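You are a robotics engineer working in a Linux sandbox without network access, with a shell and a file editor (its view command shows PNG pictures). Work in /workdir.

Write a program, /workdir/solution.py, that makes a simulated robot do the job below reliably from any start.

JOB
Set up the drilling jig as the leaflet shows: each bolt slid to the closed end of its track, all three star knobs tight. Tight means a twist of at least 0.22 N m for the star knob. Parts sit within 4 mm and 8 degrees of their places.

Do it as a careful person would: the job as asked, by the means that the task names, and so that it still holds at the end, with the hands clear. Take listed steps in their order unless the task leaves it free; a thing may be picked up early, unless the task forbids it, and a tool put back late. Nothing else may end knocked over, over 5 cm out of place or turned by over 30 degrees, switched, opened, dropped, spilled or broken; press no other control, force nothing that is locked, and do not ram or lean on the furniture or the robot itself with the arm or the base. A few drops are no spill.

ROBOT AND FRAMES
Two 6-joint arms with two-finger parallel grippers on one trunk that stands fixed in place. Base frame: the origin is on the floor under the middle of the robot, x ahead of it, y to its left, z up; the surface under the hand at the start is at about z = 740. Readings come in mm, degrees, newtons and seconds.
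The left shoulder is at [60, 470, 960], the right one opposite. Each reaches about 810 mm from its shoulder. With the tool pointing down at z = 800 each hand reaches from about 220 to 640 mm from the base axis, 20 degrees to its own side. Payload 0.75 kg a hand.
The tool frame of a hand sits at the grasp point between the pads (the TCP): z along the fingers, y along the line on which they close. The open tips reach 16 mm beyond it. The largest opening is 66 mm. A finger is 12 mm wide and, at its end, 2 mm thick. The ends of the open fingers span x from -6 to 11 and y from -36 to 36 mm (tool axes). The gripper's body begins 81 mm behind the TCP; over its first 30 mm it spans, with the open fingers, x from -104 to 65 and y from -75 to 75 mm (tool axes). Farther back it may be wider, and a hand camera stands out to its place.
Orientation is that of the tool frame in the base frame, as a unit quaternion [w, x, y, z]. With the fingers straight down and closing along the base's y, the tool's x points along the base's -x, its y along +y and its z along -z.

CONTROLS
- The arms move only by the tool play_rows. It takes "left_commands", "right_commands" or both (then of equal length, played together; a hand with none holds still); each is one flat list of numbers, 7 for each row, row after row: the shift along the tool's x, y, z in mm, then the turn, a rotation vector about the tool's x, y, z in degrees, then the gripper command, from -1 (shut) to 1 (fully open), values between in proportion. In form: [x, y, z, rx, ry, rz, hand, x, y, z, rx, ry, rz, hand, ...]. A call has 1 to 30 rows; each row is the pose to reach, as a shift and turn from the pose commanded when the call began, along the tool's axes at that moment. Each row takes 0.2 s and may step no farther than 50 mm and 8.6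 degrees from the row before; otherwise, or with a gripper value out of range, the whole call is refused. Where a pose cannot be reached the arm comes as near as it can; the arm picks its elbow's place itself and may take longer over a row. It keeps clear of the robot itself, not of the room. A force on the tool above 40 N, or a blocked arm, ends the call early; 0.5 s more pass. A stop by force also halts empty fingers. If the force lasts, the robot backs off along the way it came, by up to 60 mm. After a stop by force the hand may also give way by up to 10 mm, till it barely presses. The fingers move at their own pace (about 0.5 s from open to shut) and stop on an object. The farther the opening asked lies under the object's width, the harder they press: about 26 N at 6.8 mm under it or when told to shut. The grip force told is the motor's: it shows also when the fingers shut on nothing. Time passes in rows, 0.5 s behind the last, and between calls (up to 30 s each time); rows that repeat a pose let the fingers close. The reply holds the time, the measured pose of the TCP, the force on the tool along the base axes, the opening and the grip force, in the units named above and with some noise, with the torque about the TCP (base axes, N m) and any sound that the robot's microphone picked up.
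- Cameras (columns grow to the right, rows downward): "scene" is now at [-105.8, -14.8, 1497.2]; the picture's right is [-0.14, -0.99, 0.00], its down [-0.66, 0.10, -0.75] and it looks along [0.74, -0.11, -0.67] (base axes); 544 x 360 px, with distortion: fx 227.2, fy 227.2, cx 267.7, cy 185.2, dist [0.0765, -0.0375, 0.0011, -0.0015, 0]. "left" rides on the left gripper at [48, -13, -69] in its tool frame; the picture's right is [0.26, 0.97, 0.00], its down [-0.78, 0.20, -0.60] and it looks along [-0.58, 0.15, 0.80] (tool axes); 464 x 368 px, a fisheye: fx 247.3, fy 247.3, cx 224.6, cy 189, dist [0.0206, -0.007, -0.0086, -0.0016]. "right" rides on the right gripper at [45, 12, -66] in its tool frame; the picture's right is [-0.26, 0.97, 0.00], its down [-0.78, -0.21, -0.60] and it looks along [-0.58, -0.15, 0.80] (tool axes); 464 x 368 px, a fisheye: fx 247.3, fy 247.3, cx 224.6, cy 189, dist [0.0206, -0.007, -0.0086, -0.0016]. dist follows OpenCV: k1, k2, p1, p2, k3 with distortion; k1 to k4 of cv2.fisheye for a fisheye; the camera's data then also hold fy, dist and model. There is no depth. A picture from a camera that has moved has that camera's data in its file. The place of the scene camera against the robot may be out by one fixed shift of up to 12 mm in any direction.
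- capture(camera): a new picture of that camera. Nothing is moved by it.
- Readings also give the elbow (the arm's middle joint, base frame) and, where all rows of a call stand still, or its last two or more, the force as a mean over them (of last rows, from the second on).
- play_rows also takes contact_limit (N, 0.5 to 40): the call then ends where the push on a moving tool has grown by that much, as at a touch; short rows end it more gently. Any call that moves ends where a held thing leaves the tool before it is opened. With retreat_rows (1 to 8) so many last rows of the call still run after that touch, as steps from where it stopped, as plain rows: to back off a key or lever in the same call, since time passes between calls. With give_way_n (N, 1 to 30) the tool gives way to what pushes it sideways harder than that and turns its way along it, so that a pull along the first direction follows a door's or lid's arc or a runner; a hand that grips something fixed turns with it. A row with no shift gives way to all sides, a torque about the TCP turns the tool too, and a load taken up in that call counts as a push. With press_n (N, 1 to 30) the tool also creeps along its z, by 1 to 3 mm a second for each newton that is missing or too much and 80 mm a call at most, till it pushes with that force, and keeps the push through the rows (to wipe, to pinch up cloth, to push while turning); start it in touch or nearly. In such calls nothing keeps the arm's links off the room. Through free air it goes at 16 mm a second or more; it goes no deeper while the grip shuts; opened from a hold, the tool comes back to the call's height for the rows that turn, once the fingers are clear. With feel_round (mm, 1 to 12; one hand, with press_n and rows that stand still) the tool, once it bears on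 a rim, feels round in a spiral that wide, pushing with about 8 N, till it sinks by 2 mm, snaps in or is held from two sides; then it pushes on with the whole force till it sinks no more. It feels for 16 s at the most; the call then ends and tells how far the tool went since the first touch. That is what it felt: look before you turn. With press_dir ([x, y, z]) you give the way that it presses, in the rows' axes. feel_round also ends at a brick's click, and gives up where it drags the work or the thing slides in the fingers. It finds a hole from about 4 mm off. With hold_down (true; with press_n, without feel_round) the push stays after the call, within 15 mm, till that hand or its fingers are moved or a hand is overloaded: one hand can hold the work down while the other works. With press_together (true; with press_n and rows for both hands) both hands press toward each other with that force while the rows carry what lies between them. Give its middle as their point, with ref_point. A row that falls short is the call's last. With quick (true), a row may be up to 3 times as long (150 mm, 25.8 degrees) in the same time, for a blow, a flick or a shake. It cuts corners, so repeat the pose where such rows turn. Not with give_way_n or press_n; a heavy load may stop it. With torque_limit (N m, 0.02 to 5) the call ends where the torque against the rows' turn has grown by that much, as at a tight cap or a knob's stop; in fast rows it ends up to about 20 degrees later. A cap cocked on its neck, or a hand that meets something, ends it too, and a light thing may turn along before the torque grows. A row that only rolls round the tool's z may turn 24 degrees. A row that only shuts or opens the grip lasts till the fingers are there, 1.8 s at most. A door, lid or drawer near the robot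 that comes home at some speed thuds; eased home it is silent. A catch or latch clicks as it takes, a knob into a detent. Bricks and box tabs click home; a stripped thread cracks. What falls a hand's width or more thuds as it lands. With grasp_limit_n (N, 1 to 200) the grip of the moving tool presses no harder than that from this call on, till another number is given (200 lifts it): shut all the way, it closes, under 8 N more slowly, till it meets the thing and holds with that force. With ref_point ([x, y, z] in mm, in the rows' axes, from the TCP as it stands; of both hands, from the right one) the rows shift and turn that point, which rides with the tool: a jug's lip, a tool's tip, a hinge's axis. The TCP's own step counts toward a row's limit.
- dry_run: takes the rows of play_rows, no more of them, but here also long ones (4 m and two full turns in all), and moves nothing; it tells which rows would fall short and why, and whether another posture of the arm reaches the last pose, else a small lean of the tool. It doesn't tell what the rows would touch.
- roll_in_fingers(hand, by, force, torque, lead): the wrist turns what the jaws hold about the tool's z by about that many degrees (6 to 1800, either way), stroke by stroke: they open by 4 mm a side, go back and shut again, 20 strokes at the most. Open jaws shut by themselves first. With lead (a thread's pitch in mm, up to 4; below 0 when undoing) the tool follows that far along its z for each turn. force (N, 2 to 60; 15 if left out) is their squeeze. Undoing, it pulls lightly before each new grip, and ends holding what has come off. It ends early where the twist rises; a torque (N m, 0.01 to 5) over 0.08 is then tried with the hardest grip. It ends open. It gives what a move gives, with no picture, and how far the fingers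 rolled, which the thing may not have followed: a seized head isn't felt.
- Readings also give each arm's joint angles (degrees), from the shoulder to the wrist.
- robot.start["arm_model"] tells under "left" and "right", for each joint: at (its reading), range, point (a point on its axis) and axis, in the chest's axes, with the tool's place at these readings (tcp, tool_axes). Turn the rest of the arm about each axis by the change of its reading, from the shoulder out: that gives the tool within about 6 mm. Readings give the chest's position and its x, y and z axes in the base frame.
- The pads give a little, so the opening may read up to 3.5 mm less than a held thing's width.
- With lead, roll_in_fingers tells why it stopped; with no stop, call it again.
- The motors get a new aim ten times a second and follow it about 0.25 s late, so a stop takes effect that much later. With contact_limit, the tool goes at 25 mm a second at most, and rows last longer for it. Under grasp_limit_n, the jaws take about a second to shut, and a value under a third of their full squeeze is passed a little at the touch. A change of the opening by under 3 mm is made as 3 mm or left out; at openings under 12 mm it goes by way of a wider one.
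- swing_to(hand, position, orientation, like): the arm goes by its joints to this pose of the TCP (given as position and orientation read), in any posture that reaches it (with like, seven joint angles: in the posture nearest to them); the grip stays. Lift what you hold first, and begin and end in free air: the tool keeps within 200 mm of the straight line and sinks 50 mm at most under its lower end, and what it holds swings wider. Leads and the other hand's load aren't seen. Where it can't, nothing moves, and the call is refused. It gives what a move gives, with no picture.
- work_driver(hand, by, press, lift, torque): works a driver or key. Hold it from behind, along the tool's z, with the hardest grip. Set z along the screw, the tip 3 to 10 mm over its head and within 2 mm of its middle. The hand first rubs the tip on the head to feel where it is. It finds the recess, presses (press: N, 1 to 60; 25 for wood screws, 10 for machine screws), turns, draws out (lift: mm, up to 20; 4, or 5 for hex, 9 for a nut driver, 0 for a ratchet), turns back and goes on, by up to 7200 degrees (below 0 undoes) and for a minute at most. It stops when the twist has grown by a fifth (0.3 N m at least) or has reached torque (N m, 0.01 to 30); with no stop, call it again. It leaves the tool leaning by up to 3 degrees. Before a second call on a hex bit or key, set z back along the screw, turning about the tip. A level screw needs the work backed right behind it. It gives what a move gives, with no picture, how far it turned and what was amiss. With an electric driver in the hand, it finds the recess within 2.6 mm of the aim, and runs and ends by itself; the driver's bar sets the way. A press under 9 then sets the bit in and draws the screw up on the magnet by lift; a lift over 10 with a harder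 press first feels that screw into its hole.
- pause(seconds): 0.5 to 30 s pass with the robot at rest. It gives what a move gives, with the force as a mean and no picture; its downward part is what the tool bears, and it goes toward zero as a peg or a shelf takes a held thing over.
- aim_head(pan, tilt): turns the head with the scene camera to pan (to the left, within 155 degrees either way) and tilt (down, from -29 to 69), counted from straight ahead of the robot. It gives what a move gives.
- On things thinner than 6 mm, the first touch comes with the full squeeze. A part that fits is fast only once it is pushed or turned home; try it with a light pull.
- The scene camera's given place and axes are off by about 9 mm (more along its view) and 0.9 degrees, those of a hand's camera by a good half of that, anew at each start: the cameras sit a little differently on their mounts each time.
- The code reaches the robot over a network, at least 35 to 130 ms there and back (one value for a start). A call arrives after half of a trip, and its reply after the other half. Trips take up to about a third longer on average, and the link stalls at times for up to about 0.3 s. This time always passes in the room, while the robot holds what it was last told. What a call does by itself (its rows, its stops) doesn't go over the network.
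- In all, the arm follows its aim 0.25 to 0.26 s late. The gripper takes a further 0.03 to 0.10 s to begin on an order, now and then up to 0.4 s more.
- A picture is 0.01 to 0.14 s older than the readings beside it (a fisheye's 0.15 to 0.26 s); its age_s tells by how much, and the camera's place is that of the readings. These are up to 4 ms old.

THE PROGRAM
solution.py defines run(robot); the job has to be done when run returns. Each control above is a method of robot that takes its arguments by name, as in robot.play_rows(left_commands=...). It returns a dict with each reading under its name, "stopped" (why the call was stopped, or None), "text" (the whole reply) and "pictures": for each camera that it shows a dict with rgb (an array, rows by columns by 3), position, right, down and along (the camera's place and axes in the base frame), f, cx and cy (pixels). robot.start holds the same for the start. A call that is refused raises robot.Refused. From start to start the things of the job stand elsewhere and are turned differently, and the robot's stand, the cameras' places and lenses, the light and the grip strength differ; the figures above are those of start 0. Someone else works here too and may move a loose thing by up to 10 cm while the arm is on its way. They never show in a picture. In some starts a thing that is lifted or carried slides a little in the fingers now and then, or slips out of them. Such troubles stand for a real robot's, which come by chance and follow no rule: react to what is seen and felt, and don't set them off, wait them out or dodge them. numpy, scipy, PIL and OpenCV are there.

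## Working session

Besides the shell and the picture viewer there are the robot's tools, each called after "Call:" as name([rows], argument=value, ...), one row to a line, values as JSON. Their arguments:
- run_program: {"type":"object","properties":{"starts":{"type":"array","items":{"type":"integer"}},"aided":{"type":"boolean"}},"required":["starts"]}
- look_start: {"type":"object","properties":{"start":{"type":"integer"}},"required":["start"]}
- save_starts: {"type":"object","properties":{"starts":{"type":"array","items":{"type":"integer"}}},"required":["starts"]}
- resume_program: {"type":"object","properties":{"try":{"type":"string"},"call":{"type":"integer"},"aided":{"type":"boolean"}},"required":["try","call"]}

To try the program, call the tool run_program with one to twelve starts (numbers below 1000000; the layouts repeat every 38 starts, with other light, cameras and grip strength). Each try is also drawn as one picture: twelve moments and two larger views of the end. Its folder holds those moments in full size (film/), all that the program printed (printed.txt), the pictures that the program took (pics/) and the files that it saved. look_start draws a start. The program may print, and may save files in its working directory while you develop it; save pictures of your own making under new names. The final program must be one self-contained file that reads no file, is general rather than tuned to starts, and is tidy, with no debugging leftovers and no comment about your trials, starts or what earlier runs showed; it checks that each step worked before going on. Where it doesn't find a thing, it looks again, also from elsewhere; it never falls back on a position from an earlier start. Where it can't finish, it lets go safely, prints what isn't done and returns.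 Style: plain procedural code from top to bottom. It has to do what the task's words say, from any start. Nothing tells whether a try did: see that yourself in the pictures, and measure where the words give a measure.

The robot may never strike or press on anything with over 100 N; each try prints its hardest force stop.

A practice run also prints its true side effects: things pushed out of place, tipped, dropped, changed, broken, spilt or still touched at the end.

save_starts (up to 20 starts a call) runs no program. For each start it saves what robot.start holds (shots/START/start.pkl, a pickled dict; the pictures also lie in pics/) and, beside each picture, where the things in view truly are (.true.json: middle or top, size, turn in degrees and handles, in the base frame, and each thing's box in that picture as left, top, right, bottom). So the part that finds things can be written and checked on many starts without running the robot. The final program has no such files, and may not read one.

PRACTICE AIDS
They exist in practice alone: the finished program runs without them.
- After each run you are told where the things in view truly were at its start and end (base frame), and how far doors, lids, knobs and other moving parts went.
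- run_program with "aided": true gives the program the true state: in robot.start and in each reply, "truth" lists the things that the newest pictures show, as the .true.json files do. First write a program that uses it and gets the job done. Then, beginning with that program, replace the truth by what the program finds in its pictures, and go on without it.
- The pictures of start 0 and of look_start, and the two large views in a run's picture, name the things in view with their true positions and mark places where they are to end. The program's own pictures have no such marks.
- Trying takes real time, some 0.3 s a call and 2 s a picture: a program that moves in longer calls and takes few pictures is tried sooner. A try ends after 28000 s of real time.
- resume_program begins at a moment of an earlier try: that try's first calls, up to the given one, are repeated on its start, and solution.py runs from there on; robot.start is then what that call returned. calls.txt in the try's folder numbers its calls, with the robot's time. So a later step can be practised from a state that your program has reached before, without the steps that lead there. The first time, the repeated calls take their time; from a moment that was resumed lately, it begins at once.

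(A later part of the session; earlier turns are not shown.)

```bash
cd /workdir && cat src/h_handling.py src/i_base.py src/k_steps.py src/y_begin.py
```

```text
# ---------------------------------------------------------------- going, looking, taking and setting down

def make_room(cell, arm):
    for side in SIDES:
        if cell[side] is not arm:
            park(cell[side])


def go(cell, arm, goal, **options):
    """Travel to a pose, high enough for the gripper and its load to clear everything on the way."""
    make_room(cell, arm)
    points = gripper_points(max(arm['width'], arm['opening']))
    if arm['load']:
        points = np.r_[points, apply(inv(arm['grip']), KINDS[arm['load']['kind']]['at'][::4])]
    land = widen(height_map(cell, others(cell)), 24)[None]
    way = sweep_of(arm, tool(arm), goal)
    needed = way[:, 2, 3] - clearance(land, way, points, np.zeros(len(points)))
    travel(arm, goal, min(needed.max() + 18, TABLE + 230), **options)


def look_at(cell, point, distance, arm=None, unlike=None):
    """Take a view of a point with a free hand, from a direction unlike a given one; return the arm and the view."""
    land, choices = terrain(height_map(cell, others(cell))), []
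    for arm in [arm] if arm else [cell[side] for side in SIDES]:
        poses, cost = viewpoints(arm, point, distance, TABLE + 40)
        q, sight = joints_for(arm, poses), unit(spot(poses @ arm['mount']) - point)
        cost += np.abs(q[:, [3, 5]]).sum(1) / 120 + np.abs(q - arm['q']).max(1) / 200 + 3 * np.abs(sight[:, 2] - 0.9)
        cost += np.maximum(25 - clearance(land, poses, gripper_points(FULL_WIDTH), GRIPPER[:, 4]), 0)
        if unlike is not None:
            cost -= 4 * np.minimum(norm(sight - unit(unlike - point), axis=1), 0.6)
        choices += [(cost.min(), arm, poses[cost.argmin()])] if len(poses) else []
    if not choices or min(choice[0] for choice in choices) > 15:
        if distance > 300:
            raise Trouble('a place on the table cannot be looked at')
        return look_at(cell, point, distance + 45, None, unlike)
    _, arm, pose = min(choices, key=lambda choice: choice[0])
    arm['opening'] = FULL_WIDTH
    go(cell, arm, pose, rest=2)
    return arm, snap(arm)


def take_stock(cell, near=None):
    """Look over the table, beginning near a point if one is given, until every part is accounted for."""
    zones = [lattice([380, 500, 620], [240 * s, 410 * s], [TABLE + 10])[[0, 2, 4, 5, 3, 1]] for s in (1, -1)]
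    zones += [lattice([350, 470, 590], [-80, 80], [TABLE + 10])[[1, 3, 5, 4, 2, 0]]]
    if near is not None:
        zones.sort(key=lambda zone: norm(zone.mean(0) - near))
        zones.insert(0, lattice(near[0] + span(50, 100), near[1] + span(50, 100), [TABLE + 10])[[0, 1, 3, 2]])
    for zone in zones:
        if any(missing(cell, kind) for kind in COUNTS):
            gather(cell, [look_at(cell, point, 235)[1] for point in zone])


def move_base(cell, pose):
    """Note a new pose of the base, and so of all that is fitted to it or stands on it."""
    base = flat(*pose[:2, 3], heading(pose))
    for part in others(cell):
        x, y, z = spot(inv(cell['base']), *centre(part))
        if part['state'] == 'fitted' or (abs(x) < 150 and abs(y) < 100 and z > BASE_TOP):
            part['pose'] = base @ inv(cell['base']) @ part['pose']
    cell['base'] = base


def see_base(cell, view):
    """The pose of the base as one close view has it."""
    screens, spread = screens_of(cell), [6, 6, 2.5, 0.8, 0.8, 3]
    fit = refine([view], BASE, cell['base'], spread, (16, 12, 8, 5, 3, 2, 2), screens=screens)
    for reach, step, angle in ((12, 2, 3), (48, 4, 24), (120, 6, 42)):
        if fit['match'] < 0.62:
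            poses = [cell['base'] @ turn('z', yaw) for yaw in span(angle, step / 2)]
            wider = search([view], BASE, poses, lattice(span(reach, step), span(reach, step), [0]), step, spread,
                           6, (16, 12, 8, 5, 3, 2, 2), screens)
            fit = wider if wider['match'] > fit['match'] + 0.04 else fit
    if fit['match'] < 0.45:
        raise Trouble('the base is not where it was')
    move_base(cell, fit['pose'])
    return fit['pose']


def nearest_twin(kind, pose, like):
    twins = pose @ KINDS[kind]['twins']
    return twins[(twins[:, :3, :3] * like[:3, :3]).sum((1, 2)).argmax()]


def see_loose(cell, view, part):
    """Find a loose part again in a close view; where it lies square, hold the fit to that."""
    model = KINDS[part['kind']]
    seen = [weigh([view], part['kind'], part['pose']), recognise(cell, [view], part['kind'], centre(part), 12, part)]
    seen[0]['match'] += 0.03
    seen = max(seen, key=lambda fit: fit['match'])
    if seen['match'] < CONVINCING[part['kind']]:
        return False
    pose = nearest_twin(part['kind'], seen['pose'], part['pose'])
    ups = np.array([(way @ twin)[2, :3] for way, *_ in model['rests'] for twin in model['twins']]) @ pose[:3, :3].T
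    up = ups[ups[:, 2].argmax()]
    if up[2] > np.cos(np.radians(5)):
        middle = spot(pose, *model['middle'])
        level = shift(*middle) @ nudge([0, 0, 0, *np.degrees(np.cross(up, UP))]) @ shift(*-middle) @ pose
        prior = belief(level, model['middle'], [4, 4, 2, 0.8, 0.8, 8])
        pose = refine([view], model, pose, prior, (4, 3, 2, 2), level)['pose']
    part.update(pose=pose, match=seen['match'])
    return True


def lose(cell, part):
    """Strike a part off the list, so that it is searched for."""
    cell['parts'] = [other for other in cell['parts'] if other is not part]
    cell['last seen'] = centre(part)


def take(cell, move):
    """Look at a part and grip it as planned; False if it lies so differently that the plan is void."""
    arm, part = move['arm'], move['part']
    model = KINDS[part['kind']]
    grip, width = model['twins'][move['twin']] @ model['grips'][move['grip']], model['widths'][move['grip']]
    planned = part['pose'] @ grip
    arm['opening'] = spread_for(width)
    go(cell, arm, reachable(arm, planned @ shift(z=-48)), rest=2)
    if not see_loose(cell, snap(arm), part):
        lose(cell, part)
        raise Trouble(f"a {part['kind']} is not where it was")
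    goal = part['pose'] @ grip
    change = gap(planned, goal)
    if norm(change[:3]) > 15 or norm(change[3:]) > 10:
        return False
    goal = reachable(arm, goal)
    glide(arm, goal @ shift(z=-22), rest=1)
    settle(arm, goal @ shift(z=-22), within=(1.5, 4))
    glide(arm, goal, step=6, rest=1, free=False)
    set_fingers(arm, 0)
    if not width - 6 < arm['width'] < width + 5:
        let_go(arm, spread_for(width))
        return False
    x, _, z, _, pitch, _ = gap(part['pose'] @ grip, tool(arm))
    arm.update(load=part, grip=grip @ nudge([x, 0, z, 0, pitch, 0]), span=width)
    part['state'] = 'held'
    glide(arm, reachable(arm, shift(z=25) @ tool(arm)), step=8, rest=1)
    return True


def see_load(arm, view):
    """Check how the held part sits between the fingers."""
    part = arm['load']
    model, pose = KINDS[part['kind']], view['tool'] @ inv(arm['grip'])
    pad = spot(arm['grip'], PAD_X, 0, 10)
    prior = belief(pose, pad, [2, 0.6, 2, 1.2, 3, 5 if part['kind'] in ('bolt', 'knob') else 1.2], view['tool'])
    fit = refine([view], model, pose, prior, (10, 7, 5, 3, 2, 2))
    if fit['match'] < 0.5:
        poses = [view['tool'] @ shift(PAD_X, 0, 10) @ turn('y', angle) @ shift(-PAD_X, 0, -10) @ inv(arm['grip'])
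                 for angle in span(24, 4)]
        shifts = lattice(span(9, 1.5), [0], span(9, 1.5)) @ view['tool'][:3, :3].T
        slid = search([view], model, poses, shifts, 1.2, prior, 5, (7, 5, 3, 2, 2))
        fit = slid if slid['match'] > fit['match'] + 0.06 else fit
    if arm['width'] < arm['span'] - 6.5 or fit['match'] < 0.15:
        raise Trouble(f"the {part['kind']} has left the fingers")
    part['pose'], arm['grip'] = fit['pose'], inv(fit['pose']) @ view['tool']


def let_go(arm, opening, state='loose'):
    """Open the fingers and draw them straight up."""
    if arm['load']:
        arm['load'].update(pose=tool(arm) @ inv(arm['grip']), state=state)
        arm['load'] = None
    set_fingers(arm, opening)
    glide(arm, reachable(arm, shift(z=40) @ tool(arm)), step=8, rest=1)


def set_down(cell, arm, stage):
    """Lay the held part at a twin of a pose."""
    part = arm['load']
    twins = stage @ KINDS[part['kind']]['twins']
    tools = twins @ arm['grip']
    stage = twins[(np.minimum(strain(arm, tools), 99) + ((180 - tilt(tools)) / 15) ** 2).argmin()]
    go(cell, arm, reachable(arm, shift(z=22) @ stage @ arm['grip']), rest=2)
    see_load(arm, snap(arm))
    glide(arm, reachable(arm, shift(z=-7) @ stage @ arm['grip']), step=5, rest=2, free=False)
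    let_go(arm, spread_for(arm['span']))
    part['pose'] = shift(*(centre(part) - spot(stage, *KINDS[part['kind']]['middle']))[:2]) @ stage


def fetch(cell, step):
    """Get a part for a step into a hand that can fit it, setting it down and taking it anew as needed."""
    for _ in range(12):
        parts = [part for part in cell['parts'] if part['kind'] == step['kind'] and part['state'] == 'loose']
        move = min((plan(cell, step, part) for part in parts), key=lambda move: move['cost'], default={'cost': np.inf})
        if not np.isfinite(move['cost']):
            raise Trouble(f"no {step['kind']} can be brought to its place")
        if take(cell, move):
            if move['stage'] is None:
                return move['arm']
            set_down(cell, move['arm'], move['stage'])
    raise Trouble(f"the {step['kind']} could not be taken")


# ---------------------------------------------------------------- drawing the base within reach

def handles(cell):
    """Where the base can be pinched: beside a track with a finger in its slot, or in front of the empty pocket."""
    found = [grip for s in (-1, 1) for y in span(60, 20) - 15
             for grip in pinches((s * 129, y, BASE_TOP - 4), (90, 270), span(40, 10), 13, 55.5, 0.6)]
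    if not any(part['state'] == 'fitted' for part in cell['parts']):
        found += pinches((POCKET[0], -84, BASE_TOP - 4), (0, 180), span(30, 10), 12, 52)
    return tuple(map(np.array, zip(*found)))


def drag_base(cell, target):
    """Slide the base toward a pose, by the handle at which it has least tendency to swing."""
    grips, openings, extra = handles(cell)
    way = np.array([cell['base']] + between(cell['base'], target, 2))
    x, y, *_, spin = gap(cell['base'], target)
    levers, gyration = spot(grips)[:, :2], 95.0
    swing = gyration ** 2 * np.radians(spin) - (levers[:, 0] * y - levers[:, 1] * x)
    tools, land = way[:, None] @ grips, terrain(height_map(cell, others(cell), False))
    extra = extra + (swing / 5000) ** 2 + ((180 - tilt(tools[0])) / 35) ** 2
    extra += np.maximum(4 - clearance(land, tools, gripper_points(openings), GRIPPER[:, 4]).min(0), 0)
    costs = np.array([strain(cell[side], tools).max(0) + extra for side in SIDES])
    a, k = np.unravel_index(costs.argmin(), costs.shape)
    if costs[a, k] > HOPELESS:
        if np.hypot(x, y) + abs(spin) < 20:
            raise Trouble('the base cannot be drawn nearer')
        return drag_base(cell, way[1])
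    arm = cell[list(SIDES)[a]]
    arm['opening'] = openings[k]
    go(cell, arm, reachable(arm, tools[0, k] @ shift(z=-45)), rest=2)
    base = see_base(cell, snap(arm))
    if norm(gap(way[0], base)) > 15:
        return
    goal = base @ grips[k]
    glide(arm, shift(z=20) @ goal, rest=1)
    settle(arm, shift(z=20) @ goal, (0, 0, 14))
    ease_down(arm, shift(z=9) @ goal, (0, 0, 14), 0.8)
    glide(arm, shift(z=-2) @ goal, step=4, rest=2, free=False)
    set_fingers(arm, 0)
    if arm['width'] > openings[k] - 25:
        count = 2 + int((np.hypot(x, y) + 3 * abs(spin)) / 7)
        drive(arm, joints_for(arm, shift(z=-2) @ np.array(between(base, target, count)) @ grips[k]), False, rest=2)
        move_base(cell, tool(arm) @ inv(grips[k]))
    let_go(arm, openings[k])
    see_base(cell, look_at(cell, spot(cell['base'], z=BASE_TOP), 200, arm)[1])


def arrange_base(cell, steps):
    """Slide the base until the steps that remain are comfortably within reach."""
    for attempt in range(6):
        target, moving, staying = better_place(cell, steps)
        if staying < moving + 1 + attempt:
            break
        drag_base(cell, target)


# ---------------------------------------------------------------- the leaflet's steps

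BOLT_Y = TRACK_END - 10.5
FENCE_SEAT = shift(0, BOLT_Y - FENCE_HOLE, BASE_TOP)
STOP_SEAT = FENCE_SEAT @ shift(FENCE_END + 10.5, FENCE_TRACK, FENCE_TOP)


def steps_of_leaflet():
    """The steps in their order.

    Each has a name, a kind of part, the routine that fits it, and the part's way on the base, which ends at its place.
    A part from above meets a rim or a bolt's tip at some height over its place; a bolt's way begins at the track's mouth.
    """
    def from_above(name, kind, fit, seat, rim, point=(0, 0, 0)):
        way = np.array([shift(z=rim + 15) @ seat, seat])
        return {'name': name, 'kind': kind, 'fit': fit, 'way': way, 'rim': rim, 'point': point, 'part': None}

    def along_track(name, seat, length):
        way = np.array([seat @ shift(y=-length), seat @ shift(y=-length / 2), seat])
        return {'name': name, 'kind': 'bolt', 'fit': slide_bolt, 'way': way, 'part': None}

    sides = (('first', -TRACK_X), ('second', TRACK_X))
    return [from_above('the insert', 'insert', lay_in, shift(*POCKET, BASE_TOP - POCKET_DEPTH), 10),
            *[along_track(f'the {name} bolt', shift(x, BOLT_Y, BASE_TOP - TRACK_DEPTH), BOLT_Y + 111) for name, x in sides],
            from_above('the fence', 'fence', lay_in, FENCE_SEAT, 32, (0, FENCE_HOLE, 0)),
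            *[from_above(f'the {name} knob', 'knob', screw_on, shift(x, BOLT_Y, BASE_TOP + FLANGE_TOP), 14) for name, x in sides],
            along_track('the third bolt', STOP_SEAT @ shift(z=-TRACK_DEPTH) @ turn('z', 90), 150.5 - FENCE_END),
            from_above('the stop', 'stop', lay_in, STOP_SEAT, 32),
            from_above('the third knob', 'knob', screw_on, STOP_SEAT @ shift(z=STOP_PLATE), 14)]
# ---------------------------------------------------------------- the job

def begin(robot):
    """Learn how the cameras and arms are off, and where everything lies."""
    cell = {'robot': robot, 'sightings': [], 'base places': [], 'parts': [], 'fixtures': {}, 'false leads': []}
    for side in SIDES:
        cell[side] = new_arm(robot, side)
        park(cell[side])
        find_mount(cell[side])
    robot.aim_head(pan=0, tilt=52)
    scene = look_over(cell)
    cell['base'] = in_scene(scene, BASE, (490, 40, TABLE), range(0, 360, 6))['pose']
    cell['base places'].append([*cell['base'][:2, 3], heading(cell['base'])])
    for side in SIDES:
        calibrate(cell, cell[side], 4)
        park(cell[side])
    find_large_things(cell, scene)
    take_stock(cell)
    return cell
```

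```bash
cd /workdir && cat src/j_fitting.py x4.py
```

```text
# ---------------------------------------------------------------- fitting the parts

def fitted(cell, kind):
    return [part for part in cell['parts'] if part['kind'] == kind and part['state'] == 'fitted']


def see_jig(cell, view):
    """The pose of the base as one close view has it; once the fence is on, as the fence implies it."""
    base = see_base(cell, view)
    for fence in fitted(cell, 'fence'):
        pose = base @ inv(cell['base']) @ fence['pose']
        fit = refine([view], KINDS['fence'], pose, [2, 2, 0.8, 0.3, 0.3, 1], (8, 5, 3, 2, 2), screens=screens_of(cell, fence))
        x, y, *_, yaw = gap(base, fit['pose'])
        fence['pose'] = cell['base'] @ flat(x, y, yaw, BASE_TOP)
        return fit['pose'] @ inv(FENCE_SEAT)
    return base


def best_way(cell, arm, step):
    """The way of a step, with the held part turned to the twin that suits the arm and its camera best."""
    ways = step['way'] @ KINDS[step['kind']]['twins'][:, None]
    tools = cell['base'] @ ways @ arm['grip']
    cost = np.minimum(tool_costs(arm, tools, arm['span'] + 8, terrain(height_map(cell, others(cell)))), 99).max(1)
    return ways[(cost + 2 * looking_away(ways[:, 0] @ arm['grip'])).argmin()]


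def sight(cell, arm):
    """Look at the held part and the jig together; return the jig's pose."""
    view = snap(arm)
    see_load(arm, view)
    return see_jig(cell, view)


def poise(arm, pose, point, within=0.5):
    """Bring the held part finely to a pose from above; the point of it that matters most is given in its own frame."""
    goal, point = pose @ arm['grip'], spot(inv(arm['grip']), *point)
    off = offset_from(arm, goal, point)
    if norm(off[:2]) > 3 or not -1 < off[2] < 16:
        glide(arm, shift(z=11) @ goal, step=8, rest=1)
        settle(arm, shift(z=11) @ goal, point)
    ease_down(arm, goal, point, within)
    return goal, point


def feel_for_seat(arm, goal, point, pattern):
    """Lower the held part through the height of the goal; where it rests on a rim there, feel about until it sinks."""
    for drop in (3, 3, 3):
        off = trim(arm, goal, point, drop)
        say('  press', off)
    for x, y, yaw in pattern:
        if off[2] < -4:
            break
        middle = spot(goal, *point)
        off = trim(arm, shift(*middle) @ flat(x, y, yaw, 0) @ shift(*-middle) @ goal, point, 0.2)
        say('  feel', x, y, yaw, off)
    return off[2] < -4


SPIRAL = [(r * np.cos(a), r * np.sin(a), 0) for r, count in ((1.3, 6), (2.6, 11)) for a in np.arange(count) * 2 * np.pi / count]


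def lay_in(cell, arm, step):
    """Lower the insert into its pocket, or the fence or the stop over the bolts."""
    seat = best_way(cell, arm, step)[-1]
    rim = shift(z=step['rim']) @ seat
    go(cell, arm, cell['base'] @ shift(z=22) @ rim @ arm['grip'], rest=2)
    jig = sight(cell, arm)
    for attempt in range(4):
        poise(arm, jig @ shift(z=5) @ rim, step['point'], 1.0)
        jig = sight(cell, arm)
        say(' hover', gap(jig @ rim, arm['load']['pose']))
        goal, point = poise(arm, jig @ shift(z=3) @ rim, step['point'])
        if feel_for_seat(arm, shift(z=-3) @ goal, point, SPIRAL):
            break
    else:
        raise Trouble(f"{step['name']} does not go on")
    goal = jig @ seat @ arm['grip']
    for _ in range(step['rim'] // 3 + 4):
        before = offset_from(arm, goal, point)
        off = trim(arm, shift(*before[:2] / 2) @ goal, point, 4)
        say('  sink', off)
        if off[2] < 2.5 and before[2] - off[2] < 1:
            break
    let_go(arm, arm['span'] + 10, 'fitted')


def see_fitted(cell, view, part, guesses, spread):
    """Find a fitted part among some guessed poses."""
    model = KINDS[part['kind']]
    screens = screens_of(cell, part) + [planes @ inv(cell['base']) for planes in BASE['solids']]
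    return search([view], model, guesses, np.zeros((1, 3)), 1.2, spread, min(len(guesses), 4), (6, 4, 3, 2, 2), screens)


def enter_track(cell, arm, step):
    """Put the bolt's head into the mouth of a track, until it can stand there by itself."""
    mouth = best_way(cell, arm, step)[0]
    along = step['way'][0][:3, 1]

    def at(depth, height):
        return jig @ shift(*depth * along + height * UP) @ mouth

    jig = cell['base']
    go(cell, arm, at(2, 22) @ arm['grip'], rest=2)
    jig = sight(cell, arm)
    for height in (1.5, 2.5, 0.5, 3.5, 1.5, -0.5):
        glide(arm, at(2, 14) @ arm['grip'], step=8, rest=1)
        settle(arm, at(2, 14) @ arm['grip'], spot(inv(arm['grip'])))
        poise(arm, at(-2.5, 12), (0, 0, 0), 2.0)
        poise(arm, at(-3, 5), (0, 0, 0), 1.0)
        jig = sight(cell, arm)
        say(' mouth', gap(at(0, 0), arm['load']['pose']))
        _, point = poise(arm, at(-2, height), (0, 0, 0))
        drop = 0
        for depth in (0.5, 3, 5, 7, 9, 11, 13, 15, 15):
            off = trim(arm, at(depth, 0) @ arm['grip'], point, drop)
            drop = 0.7 * (norm(off[:2]) > 1.5)
            say('  enter', depth, gap(at(0, 0), tool(arm) @ inv(arm['grip'])))
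        view = snap(arm)
        jig = see_jig(cell, view)
        there = spot(inv(at(0, 0)) @ view['tool'] @ inv(arm['grip']))
        say(' entered', gap(at(0, 0), view['tool'] @ inv(arm['grip'])))
        if abs(there[1]) > 12.5 and there[2] < 4:
            part = arm['load']
            let_go(arm, 24, 'fitted')
            part['pose'] = cell['base'] @ shift(*abs(there[1]) * along) @ mouth
            return part
        for depth in (8, 5, 2, -1, -3):
            trim(arm, at(depth, 0) @ arm['grip'], point)
    raise Trouble(f"{step['name']} does not enter its track")


def track_to_go(cell, view, step, reach):
    """How far a bolt in its track is seen to be from the closed end; return that and the jig's pose."""
    jig, seat = see_jig(cell, view), step['way'][-1]
    guess = spot(inv(cell['base'] @ seat) @ step['part']['pose'])[1]
    places = np.unique(np.clip(guess + span(reach, 1), spot(inv(seat) @ step['way'][0])[1], 2))
    fit = see_fitted(cell, view, step['part'], [jig @ seat @ shift(y=y) for y in places], [0.7, 3, 0.7, 2, 1, 1])
    y = spot(inv(jig @ seat) @ fit['pose'])[1]
    say(' in track', gap(jig @ seat, fit['pose']), fit['match']); overlay(view, 'bolt', fit['pose'])
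    if fit['match'] < 0.2:
        raise Trouble(f"{step['name']} is not in its track")
    step['part']['pose'] = cell['base'] @ seat @ shift(y=y)
    return -y, jig


PUSH_OPENING = 36.0
PUSHES = np.array([shift(0, -4, TRACK_DEPTH + 5 + abs(pitch) / 12) @ turn('z', yaw) @ turn('x', lean) @ turn('y', pitch)
                   @ turn('z', 90 - 90 * s) @ DOWN @ shift(-PAD_X, s * PUSH_OPENING / 2, -16)
                   for yaw in span(20, 10) for lean in (2, 10, 20) for pitch in span(36, 12) for s in (-1, 1)])


def push_home(cell, step):
    """Push a bolt along its track, low on its shank and with the inside of one finger, so that it cannot bind."""
    seat, bolt = step['way'][-1], step['part']
    left = norm(spot(bolt['pose']) - spot(cell['base'] @ seat))
    tools = np.array([seat @ shift(y=-y) for y in np.linspace(left + 8, 0, 5)])[:, None] @ PUSHES
    land = terrain(height_map(cell, others(cell, bolt)))
    costs = np.array([tool_costs(cell[side], cell['base'] @ tools, PUSH_OPENING, land).max(0) for side in SIDES])
    costs += looking_away(tools).max(0) + 2 * PUSHES[:, 0, 1] ** 2
    costs += [[0.5 * (norm(spot(tool(cell[side])) - spot(bolt['pose'])) > 150)] for side in SIDES]
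    a, k = np.unravel_index(costs.argmin(), costs.shape)
    say('push', a, costs.min(), 180 - tilt(PUSHES[k]))
    if not np.isfinite(costs[a, k]):
        raise Trouble(f"{step['name']} cannot be reached")
    arm = cell[list(SIDES)[a]]

    def at(to_go, height=0):
        return jig @ seat @ shift(0, -to_go, height) @ PUSHES[k]

    jig, arm['opening'] = cell['base'], PUSH_OPENING
    go(cell, arm, at(left + 10, 38), rest=2)
    left, jig = track_to_go(cell, snap(arm), step, 12)
    for _ in range(4):
        glide(arm, at(left + 9, 12), step=8, rest=1)
        settle(arm, at(left + 9, 12), (0, 0, 16))
        ease_down(arm, at(left + 9, 0.5), (0, 0, 16), 1.5)
        for to_go in np.linspace(left, 3, 2 + int(left / 45)):
            glide(arm, at(to_go), step=7, rest=1)
            say('  pushed', to_go, gap(at(to_go), tool(arm)))
        jig = see_jig(cell, snap(arm))
        for to_go in (0, -2, -3):
            say('  home', trim(arm, at(to_go), (0, 0, 16)))
        glide(arm, at(8, 2), step=8)
        glide(arm, at(8, 34), step=10, rest=2)
        bolt['pose'] = cell['base'] @ seat
        left, jig = track_to_go(cell, snap(arm), step, 40)
        if left < 1.5:
            return
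    raise Trouble(f"{step['name']} does not reach the end of its track")


def slide_bolt(cell, arm, step):
    step['part'] = enter_track(cell, arm, step)
    push_home(cell, step)


def screw_on(cell, arm, step):
    """Set a knob on the tip of its bolt and turn it until it is tight."""
    seat = best_way(cell, arm, step)[-1]
    rim = shift(z=step['rim']) @ seat
    go(cell, arm, cell['base'] @ shift(z=22) @ rim @ arm['grip'], rest=2)
    jig = sight(cell, arm)
    poise(arm, jig @ shift(z=5) @ rim, (0, 0, 0), 1.0)
    jig = sight(cell, arm)
    say(' hover', gap(jig @ rim, arm['load']['pose']))
    goal, point = poise(arm, jig @ shift(z=2) @ rim, (0, 0, 0))
    goal = shift(z=-2) @ goal
    for drop in (1.5, 1.5, 1.5, 1.5, 1.5):
        say('  press', trim(arm, goal, point, drop))
    arm['load'].update(pose=cell['base'] @ seat, state='fitted')
    arm['load'] = None
    for _ in range(4):
        reply = cell['robot'].roll_in_fingers(hand=arm['side'], by=1800, force=15, torque=0.3, lead=1.25)
        note(arm, reply)
        say('  rolled', offset_from(arm, goal, point), arm['q'], arm['width'], reply['text'])
        if 'tight' in reply['text'] or 'rose' in reply['text']: break
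    resume(arm)
    let_go(arm, 56)
def rel_truth(cell):
    b=true_of('jig base',spot(cell['base']))
    if not b: return
    for flip in (0,180):
        B=flat(*b['centre'][:2],b['yaw']+flip)
        if abs(wrap(heading(B)-heading(cell['base'])))<90: break
    for t in DEV['truth']:
        p=spot(inv(B),*t['centre'])
        if t['name'] in NAMES.values() and abs(p[0])<170 and abs(p[1])<130: say('   true',t['name'],p,round(wrap(t['yaw']-heading(B))),t['tilt'])
def run(robot):
    robot=Logged(robot)
    try:
        cell=begin(robot); checkpoint(cell,'stock')
        steps=steps_of_leaflet()
        arrange_base(cell,steps); checkpoint(cell,'base')
        for k,step in enumerate(steps[:5]):
            for attempt in range(2):
                try: arm=fetch(cell,step); break
                except Trouble as e: say('TROUBLE',e); take_stock(cell,cell['last seen'])
            checkpoint(cell,'h%d'%k)
            step['fit'](cell,arm,step)
            v=snap(arm); see_jig(cell,v); rel_truth(cell)
            checkpoint(cell,'d%d'%k)
    except Exception: say(traceback.format_exc())
```

```bash
cd /workdir && cat src/b_models.py src/b_parts.py src/g_plan.py
```

```text
# ---------------------------------------------------------------- shapes
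# A shape is a set of points on edges. Each has the edge's direction, the side on which the colour
# named by its tint lies, and the normals of the two faces that meet there (zero for a plain line).
# Convex bodies tell what is hidden and where there is no room.

BRIGHT, DARK, ANY = (1, 0, 0), (-1, 0, 0), (0, 0, 0)
WOOD, YELLOW, SLATE, PAPER, RED = (0.5, 1.2, 0), (0.15, 1.5, 0), (-0.4, -1, 0), (0.5, -1, 0), (0, 0, 1.2)


def line(start, end, inward, tint, count, faces=((0, 0, 0), (0, 0, 0))):
    start, end = np.array(start, float), np.array(end, float)
    return [np.r_[start + (end - start) * (k + 0.5) / count, (end - start) / count, inward, tint, np.ravel(faces)]
            for k in range(count)]


def circle(radius, count=24, x=0.0, y=0.0):
    angles = np.arange(count) * 2 * np.pi / count
    return np.c_[x + radius * np.cos(angles), y + radius * np.sin(angles)]


def rectangle(x0, x1, y0, y1):
    return np.array([[x0, y0], [x1, y0], [x1, y1], [x0, y1]], float)


def outward(outline):
    sides = np.roll(outline, -1, 0) - outline
    return unit(np.c_[sides[:, 1], -sides[:, 0], np.zeros(len(outline))])


def ring(outline, z, tint):
    """A painted outline, counter-clockwise, with the tint inside."""
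    return [row for a, b, normal in zip(outline, np.roll(outline, -1, 0), outward(outline))
            for row in line([*a, z], [*b, z], -normal, tint, int(np.ceil(norm(b - a) / 3)))]


def prism(outline, z0, z1, tint, spacing, rims=(-1, 1)):
    """The edges of a counter-clockwise outline drawn out along z; rims names the ends that show."""
    rows, normals = [], outward(outline)
    for k, (a, b) in enumerate(zip(outline, np.roll(outline, -1, 0))):
        for end in rims:
            z, faces = z1 if end > 0 else z0, np.array([normals[k], end * UP])
            rows += line([*a, z], [*b, z], -faces.sum(0), tint, int(np.ceil(norm(b - a) / spacing)), faces)
        faces = normals[[k - 1, k]]
        rows += line([*a, z0], [*a, z1], -faces.sum(0), tint, int(np.ceil((z1 - z0) / spacing)), faces)
    return rows


def stack(outline, *heights):
    return np.concatenate([np.c_[outline, np.full(len(outline), z)] for z in heights])


def box(x0, x1, y0, y1, z0, z1):
    return stack(rectangle(x0, x1, y0, y1), z0, z1)


def convex(points, tint, spacing):
    """The edges of the convex body around some points."""
    hull, rows = ConvexHull(points), []
    for k, (corners, neighbours) in enumerate(zip(hull.simplices, hull.neighbors)):
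        for opposite, other in enumerate(neighbours):
            faces = hull.equations[[k, other], :3]
            if other > k and faces[0] @ faces[1] < 0.9999:
                a, b = points[np.delete(corners, opposite)]
                rows += line(a, b, -faces.sum(0), tint, int(np.ceil(norm(b - a) / spacing)), faces)
    return rows


def shape(rows, bodies=(), creases=0.0, frame=np.eye(4)):
    rows = np.array(rows).reshape(-1, 6, 3)
    turned, bodies = rows @ frame[:3, :3].T, [apply(frame, body) for body in bodies]
    return {'at': turned[:, 0] + frame[:3, 3], 'along': turned[:, 1], 'inward': unit(turned[:, 2]),
            'tint': rows[:, 3], 'faces': turned[:, 4:], 'creases': creases, 'bodies': bodies,
            'solids': [np.unique(ConvexHull(body).equations.round(5) + 0.0, axis=0) for body in bodies]}


BASE_TOP, TRACK_X, TRACK_END, TRACK_DEPTH = 26.0, 100.0, 78.0, 8.0
POCKET, POCKET_HALF, POCKET_DEPTH = (19.7, -42.3), 25.4, 10.3
FENCE_TOP, FLANGE_TOP, FENCE_TRACK, FENCE_END, FENCE_HOLE = 32.0, 18.0, -25.2, -50.0, 20.6
BOLT_LENGTH, KNOB_HEIGHT, STOP_PLATE, INSERT_THICK, BOARD_TOP = 40.0, 37.0, 18.0, 10.3, 9.0


def base_shape():
    """The plywood base: x along its length, y toward the closed ends of the tracks."""
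    (px, py), half, notch, gate, top = POCKET, POCKET_HALF, 44.8, 13.9, BASE_TOP
    rows = line([-150, 100, top], [150, 100, top], [0, -1, 0], BRIGHT, 75)
    for a, b in ((-150, -112), (-88, 88), (112, 150)):
        rows += line([a, -100, top], [b, -100, top], [0, 1, 0], BRIGHT, (b - a) // 4)
    for s in (-1, 1):
        rows += line([s * 150, -100, top], [s * 150, 100, top], [-s, 0, 0], BRIGHT, 50)
        rows += line([s * TRACK_X - 4.3, TRACK_END, top], [s * TRACK_X + 4.3, TRACK_END, top], [0, 1, 0], BRIGHT, 4)
        rows += line([px - half, py + s * half, top], [px + half, py + s * half, top], [0, s, 0], BRIGHT, 16)
        rows += line([px + s * notch, py - gate, top], [px + s * notch, py + gate, top], [s, 0, 0], BRIGHT, 10)
        for k in (-1, 1):
            x = k * TRACK_X
            rows += line([x + s * 9.5, -98, top], [x + s * 9.5, TRACK_END, top], [s, 0, 0], YELLOW, 45)
            rows += line([x + s * 4.3, -90, top], [x + s * 4.3, TRACK_END, top], [s, 0, 0], ANY, 30)
            corner = [px + s * half, py + k * gate, top]
            rows += line(corner, [px + s * half, py + k * half, top], [s, 0, 0], BRIGHT, 4)
            rows += line(corner, [px + s * notch, py + k * gate, top], [0, k, 0], BRIGHT, 6)
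    return shape(rows, [box(-150, 150, -100, 100, 0, top)])


def fence_shape():
    """The fence: x toward the open end of its track, y toward the flange."""
    front, wall, back, top, low = -40.5, -10.0, 40.5, FENCE_TOP, FLANGE_TOP
    rows = line([-150, front, top], [150, front, top], [0, 1, 0], BRIGHT, 75)
    rows += line([-150, wall, top], [150, wall, top], [0, -1, 0], BRIGHT, 75)
    rows += line([-150, wall, low], [150, wall, low], [0, 1, 0], BRIGHT, 75)
    rows += line([-150, back, low], [150, back, low], [0, -1, 0], BRIGHT, 75)
    rows += line([-150, front, top], [-150, wall, top], [1, 0, 0], BRIGHT, 10)
    rows += line([FENCE_END, FENCE_TRACK - 4.3, top], [FENCE_END, FENCE_TRACK + 4.3, top], [-1, 0, 0], BRIGHT, 4)
    for s in (-1, 1):
        rows += line([s * 150, wall, low], [s * 150, back, low], [-s, 0, 0], BRIGHT, 15)
        rows += line([150, FENCE_TRACK + s * 9.5, top], [150, FENCE_TRACK + s * 15.2, top], [-1, 0, 0], BRIGHT, 3)
        rows += line([FENCE_END, FENCE_TRACK + s * 9.5, top], [148, FENCE_TRACK + s * 9.5, top], [0, s, 0], WOOD, 50)
        rows += line([FENCE_END, FENCE_TRACK + s * 4.3, top], [140, FENCE_TRACK + s * 4.3, top], [0, s, 0], ANY, 30)
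        rows += ring(circle(4.7, 16, s * TRACK_X, FENCE_HOLE), low, DARK)
    return shape(rows, [box(-150, 150, wall - 1, back, 0, low), box(-150, 150, front, wall, 0, top)])


def bolt_shape():
    """A bolt that stands on its head, which is longest along y."""
    head = np.r_[box(-6, 6, -7, 7, 0, 4.6), box(-3.5, 3.5, -11, 11, 0.6, 3.6)]
    shank = np.r_[stack(circle(4, 16), 3.6, BOLT_LENGTH - 1.2), stack(circle(2.8, 16), BOLT_LENGTH)]
    return shape(convex(head, ANY, 1.5) + convex(shank, ANY, 1.5), [head, shank], 0.3)


def knob_shape():
    """A star knob on its hub, with a lobe along x."""
    star = circle(1, 60) * (17.15 + 2.7 * np.cos(np.arange(60) * np.pi / 5))[:, None]
    hub, neck = circle(9.8, 20), 22.2
    rows = prism(star, neck, KNOB_HEIGHT, DARK, 2.5) + prism(hub, 0, neck, DARK, 2.5, (-1,))
    rows += ring(circle(7.3), KNOB_HEIGHT, BRIGHT)
    lobes = [star[np.r_[k - 3:k + 4, k - 33:k - 26]] for k in (0, 10, 20)]
    bodies = [stack(outline, neck, KNOB_HEIGHT) for outline in lobes + [star[5::10]]]
    return shape(rows, [stack(hub, 0, neck + 1)] + bodies, 0.15)


def stop_shape():
    """The stop, from the middle of its hole's lower end; its leg hangs down on the -y side."""
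    profile = np.array([[16, 0], [16, STOP_PLATE], [-29.3, STOP_PLATE], [-29.3, -30], [-15.4, -30], [-15.4, 0]])
    frame = turn('z', 90) @ turn('x', 90)
    rows = prism(profile, -18, 18, RED, 2.5)
    for z in (0, STOP_PLATE):
        rows += [np.r_[np.reshape(row[:9], (3, 3)).dot(frame[:3, :3]).ravel(), row[9:]] for row in ring(circle(4.6, 16), z, DARK)]
    return shape(rows, [box(-29.3, 16, 0, STOP_PLATE, -18, 18), box(-29.3, -15.4, -30, STOP_PLATE, -18, 18)], 0.3, frame)


def insert_shape():
    body = box(-25, 25, -25, 25, 0, INSERT_THICK)
    return shape(convex(body, ANY, 2.5), [body], 0.6)


def board_shape(half_x, half_y, *blocks):
    body = box(-half_x, half_x, -half_y, half_y, 0, BOARD_TOP)
    return shape(convex(body, SLATE, 5), [body, *blocks])


def leaflet_shape():
    sheet = np.array([[-210, -96, 2], [210, -96, 2], [210, 38, 265], [-210, 38, 265]])
    rows = [row for a, b in zip(sheet, np.roll(sheet, -1, 0)) for row in line(a, b, sheet.mean(0) - (a + b) / 2, PAPER, 60)]
    return dict(shape(rows), bodies=[box(-220, 220, z / 2 - 125, 100, 0, z) for z in range(30, 300, 40)])


def finger_shape(width, frame):
    """The outline of the two fingers near their tips, in the given frame."""
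    rows = []
    for s in (-1, 1):
        y = s * width / 2
        rows += line([-1, y + s * 0.13, 14.7], [-24.6, y + s * 6.65, -50.7], [1, 0, 0], DARK, 30)
        rows += line([0.5, y, 16], [8.5, y, 16], [0, 0, -1], DARK, 8)
        rows += line([9.7, y + s * 1.57, 15], [15.8, y + s * 15.2, -15.7], [-1, 0, -1], DARK, 20)
    return shape(rows, frame=frame)


# ---------------------------------------------------------------- the gripper and the parts

FULL_WIDTH, PAD_X = 66.0, 3.5
BASE = base_shape()
FIXTURES = {'knob board': board_shape(70, 110), 'fence board': board_shape(100, 155, box(26, 78, 52, 86, 0, 43)),
            'leaflet': leaflet_shape()}


def gripper_outline():
    """Points on the outside of the shut gripper: x, y, z, the way it opens, and how coarse the points are there."""
    sections = ((16, -1.5, 9, 2.5), (11, -3, 10, 4.5), (6, -5, 11, 7), (0, -7, 12.5, 10), (-8, -9, 14, 13),
                (-18, -12, 16, 18), (-30, -17, 20, 30), (-42, -22, 24, 40))
    fingers = [(x, s * y, z, s, z < 0) for z, back, front, thick in sections for x in (back, (back + front) / 2, front)
               for y in (0, thick) for s in (-1, 1) if y or x != (back + front) / 2]
    body = np.r_[lattice([35, 58], [-28, 0, 28], [-56]), lattice([-100, -60, -20, 20, 60], span(70, 35), [-76])]
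    return np.r_[np.array(fingers, float), np.c_[body, np.zeros(len(body)), np.full(len(body), 2)]]


GRIPPER = gripper_outline()


def gripper_points(width):
    return GRIPPER[:, :3] + np.multiply.outer(width, np.outer(GRIPPER[:, 3], [0, 0.5, 0]))


def pinches(point, azimuths, pitches, depth, width, cost=0.0):
    """Grips on a point of a part, which lies between the fingers at that depth along the tool's z.

    A grip with a cost serves only to move or turn the part, not to fit it.
    """
    return [(shift(*point) @ turn('z', azimuth) @ turn('y', pitch) @ DOWN @ shift(-PAD_X, 0, -depth), width, cost)
            for azimuth in azimuths for pitch in pitches]


def kind_of(model, symmetry, rests, grips):
    """All about one kind of part.

    A rest is a way to lie, the turn after which that looks the same again, and the cost of laying the part so.
    """
    corners = np.concatenate(model['bodies'])
    middle = (corners.min(0) + corners.max(0)) / 2
    rests = [(shift(*-spot(way, *middle)[:2], -apply(way, corners)[:, 2].min()) @ way, period, cost)
             for way, period, cost in rests]
    poses, widths, costs = map(np.array, zip(*grips))
    return dict(model, corners=corners, middle=middle, rests=rests, grips=poses, widths=widths, costs=costs,
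                twins=np.array([turn('z', angle) for angle in range(0, 360, symmetry)]))


def both_ways(*angles):
    return [sign * angle for angle in angles for sign in (-1, 1)]


UPRIGHT = np.eye(4)
KINDS = {
    'insert': kind_of(insert_shape(), 90, [(UPRIGHT, 90, 0)],
                      pinches((0, 0, 7), [0], span(30, 10), 12, 50)
                      + pinches((0, 0, 7), [0], both_ways(38, 46), 13, 50, 0.3)),
    'bolt': kind_of(bolt_shape(), 180, [(UPRIGHT, 180, 0), (turn('y', 93.5), 360, 1), (turn('x', 101), 360, 3)],
                    pinches((0, 0, 28), range(0, 180, 15), span(36, 12), 7, 8)
                    + pinches((0, 0, 24), (0, 90), both_ways(42, 48, 55, 62, 75, 90, 110, 128), 13, 8, 0.3)),
    'fence': kind_of(fence_shape(), 360, [(UPRIGHT, 360, 0)],
                     pinches((0, FENCE_TRACK, 27), (0, 180), span(30, 10), 9, 30.5)),
    'knob': kind_of(knob_shape(), 60, [(UPRIGHT, 60, 0), (turn('x', 180), 60, 0.5), (turn('x', 90), 360, 0.5),
                                       (turn('x', 70), 360, 1), (turn('y', 68), 360, 9)],
                    [(shift(z=35) @ DOWN, 33, 0)]
                    + pinches((0, 0, 29), [0], both_ways(15, 25, 35, 42, 49, 70, 90), 9, 33, 0.2)
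                    + pinches((0, 0, 29), [30], both_ways(25, 35, 45), 9, 39.7, 1)
                    + pinches((0, 0, 11), (0, 30), both_ways(90, 115, 125, 133, 140, 160, 180), 10, 19.6, 0.3)),
    'stop': kind_of(stop_shape(), 360, [(turn('x', -44), 360, 0), (turn('x', 90), 360, 0.5), (turn('y', 90), 360, 0.5),
                                        (turn('y', -90), 360, 0.5), (turn('x', 180), 360, 1)],
                    pinches((0, -17, 9), (90, 270), range(-180, 180, 9), 9, 36)
                    + pinches((0, -6.6, 9), (0, 180), range(-180, 180, 10), 10, 45.3))}


def centre(part):
    return spot(part['pose'], *KINDS[part['kind']]['middle'])


def resting(kind, step):
    """Every way in which a part can lie at the origin, turned in steps, and the cost of each."""
    ways = [(turn('z', yaw) @ way, cost) for way, period, cost in KINDS[kind]['rests'] for yaw in range(0, period, step)]
    return tuple(map(np.array, zip(*ways)))


# ---------------------------------------------------------------- planning

REGRASP, HOPELESS = 4.0, 40.0


def terrain(heights):
    """A height map widened to suit the fine, coarser and coarsest points of the gripper's outline."""
    return np.array([widen(heights, radius) for radius in (3, 8, 24)])


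def clearance(land, poses, points, coarseness):
    """How high the lowest of some points that ride with each pose stays over the land."""
    world = apply(poses, points)
    index = cells(world)
    return (world[..., 2] - land[coarseness.astype(int), index[..., 0], index[..., 1]]).min(-1)


def spread_for(width):
    """How far to open the fingers around a part."""
    return np.minimum(width + 20, FULL_WIDTH)


def tool_costs(arm, tools, openings, land=None):
    """How awkward some tool poses are, in reach, in lean and in room for the gripper."""
    lean = 180 - tilt(tools)
    cost, upright = np.full(lean.shape, np.inf), (lean < 56) & (np.abs(tools[..., 2, 1]) < 0.4)
    cost[upright] = strain(arm, tools[upright])
    cost += (lean / 45) ** 2 + 8 * tools[..., 2, 1] ** 2
    if land is not None:
        good = np.isfinite(cost)
        openings = np.minimum(np.broadcast_to(openings, cost.shape)[good], FULL_WIDTH)
        room = clearance(land, tools[good], gripper_points(openings), GRIPPER[:, 4])
        cost[good] += np.where(room < -8, np.inf, np.maximum(-room - 1, 0))
    return cost


def grip_costs(arm, kind, poses, land=None, play=20.0):
    """The cost of each grip (last axis) on each twin (last but one) of a part at some poses."""
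    kind = KINDS[kind]
    tools = poses[..., None, None, :, :] @ kind['twins'][:, None] @ kind['grips']
    return tool_costs(arm, tools, kind['widths'] + play, land) + kind['costs']


def looking_away(tools):
    """The cost of a hand's camera facing away from the base; the tool poses are in the base's frame."""
    return np.maximum(0.3 - (tools[..., :2, 0] * tools[..., :2, 3]).sum(-1) / 150, 0)


def fitting_costs(arm, step, base, land=None):
    """The cost of each grip on each twin for fitting a part to the base at one pose or at many."""
    kind = KINDS[step['kind']]
    cost = grip_costs(arm, step['kind'], base[..., None, :, :] @ step['way'], land, 8.0).max(-3)
    return cost + looking_away(step['way'][0] @ kind['twins'][:, None] @ kind['grips']) + np.where(kind['costs'] > 0, np.inf, 0)


def staging_spots(cell, part):
    """Some level, open places on which a part can be set down: for each arm, and where both come near."""
    heights = height_map(cell, others(cell, part))
    points = lattice(np.arange(cell['edge'] + 45, 600, 10), span(500, 10), [0])
    points[:, 2] = height_at(heights, points)
    level = height_at(widen(heights, 32) + widen(-heights, 28), points) < 0.2
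    level &= (points[:, 2] < TABLE + BASE_TOP + 1) & (points[:, 2] != TABLE + BASE_TOP - POCKET_DEPTH)
    points = points[level]
    crowding = sum(np.minimum(height_at(widen(heights, radius), points) - points[:, 2], 40) for radius in (50, 90))
    left, right = (norm((points - shoulder(side))[:, :2], axis=1) for side in SIDES)
    away = norm(points - centre(part), axis=1) + norm(points - spot(cell['base']), axis=1)
    spots = []
    for cost in (np.abs(left - 440) + 0.4 * away, np.abs(right - 440) + 0.4 * away,
                 np.maximum(left + 40, right) * 3, np.maximum(left, right + 40) * 3):
        cost = cost + 1.5 * crowding
        for _ in range(2 * bool(len(points))):
            spots.append(points[cost.argmin()])
            cost[norm(points - spots[-1], axis=1) < 45] = np.inf
    return np.unique(np.reshape(spots, (-1, 3)), axis=0)


def plan(cell, step, part):
    """The first move on the cheapest way to get a part into a hand that can fit it.

    The move names the arm, the twin and grip to take, and where to set the part down; None there means to fit it.
    """
    kind, arms = part['kind'], [cell[side] for side in SIDES]
    land = terrain(height_map(cell, others(cell, part)))
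    taking = np.array([grip_costs(arm, kind, part['pose'], land) for arm in arms])
    fitting = np.array([fitting_costs(arm, step, cell['base'], land).min(0) for arm in arms])
    onward, stages = fitting, []
    if kind != 'fence' and (taking.min(1) + fitting).min() > REGRASP:
        ways, extra = resting(kind, 20)
        stages = np.concatenate([shift(*point) @ ways for point in staging_spots(cell, part)] + [ways[:0]])
        holding = np.array([grip_costs(arm, kind, stages, land).min(1) for arm in arms])
        for _ in range(3):
            left_to_do = REGRASP + np.resize(extra, len(stages)) + (holding + onward[:, None]).min((0, 2))
            laying = holding + left_to_do[:, None]
            onward = np.minimum(fitting, laying.min(1, initial=np.inf))
    total = taking + onward[:, None]
    a, twin, grip = np.unravel_index(total.argmin(), total.shape)
    stage = None if fitting[a, grip] <= onward[a, grip] else stages[laying[a, :, grip].argmin()]
    return {'cost': total.min(), 'part': part, 'arm': arms[a], 'twin': twin, 'grip': grip, 'stage': stage}


def work_cost(cell, steps, bases):
    """How awkward the steps are with the base at some poses, counting parts that need handing over."""
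    total, fence = 0, next(part for part in cell['parts'] if part['kind'] == 'fence')
    for step in steps:
        costs = []
        for side in SIDES:
            cost = fitting_costs(cell[side], step, bases).min(-2)
            if step['kind'] == 'fence':
                cost += grip_costs(cell[side], 'fence', fence['pose'])[0]
            elif (side == 'left') != (step['kind'] in ('bolt', 'knob')):
                cost += 1.5
            costs.append(cost.min(-1))
        total += np.minimum(np.minimum(*costs), HOPELESS)
    return total


def room_for_base(cell, bases):
    """Whether the base has room at some poses, and whether the mouths of its tracks are free there too."""
    heights = height_map(cell, [part for part in cell['parts'] if part['state'] == 'loose'], False)
    rim = lattice(span(150, 10), span(100, 10), [0])
    rim = rim[(np.abs(rim[:, :2]) == [150, 100]).any(1)]
    mouths = lattice([-TRACK_X, TRACK_X], [-115, -130], [0])
    return [height_at(widen(heights, margin), apply(bases, points)).max(-1) < TABLE + limit
            for points, margin, limit in ((rim, 2, 1), (rim, 12, 1), (mouths, 25, 12))]


def better_place(cell, steps):
    """The nearby pose of the base that suits the steps best, its cost, and the cost of leaving the base alone."""
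    here = np.array([*cell['base'][:2, 3], heading(cell['base'])])
    places = lattice(np.arange(cell['edge'] + 70, max(here[0], 480) + 1, 15), here[1] + span(120, 20), here[2] + span(60, 10))
    bases, halfway = (np.array([flat(*place) for place in column]) for column in (places, (places + here) / 2))
    _, roomy, open_mouths = room_for_base(cell, bases)
    effort = norm((places - here)[:, :2], axis=1) / 100 + np.abs(places - here)[:, 2] / 15
    effort += 4 * ~room_for_base(cell, halfway)[0] + 6 * ~open_mouths + np.maximum(cell['edge'] + 115 - places[:, 0], 0) / 25
    chosen = np.nonzero(roomy)[0]
    cost = np.concatenate([work_cost(cell, steps, bases[part]) for part in np.array_split(chosen, 1 + len(chosen) // 100)])
    staying = work_cost(cell, steps, cell['base']) + 6 * ~room_for_base(cell, cell['base'])[2]
    if not len(chosen):
        return cell['base'], staying, staying
    best = (cost + effort[chosen]).argmin()
    return bases[chosen[best]], cost[best] + effort[chosen[best]], staying
```

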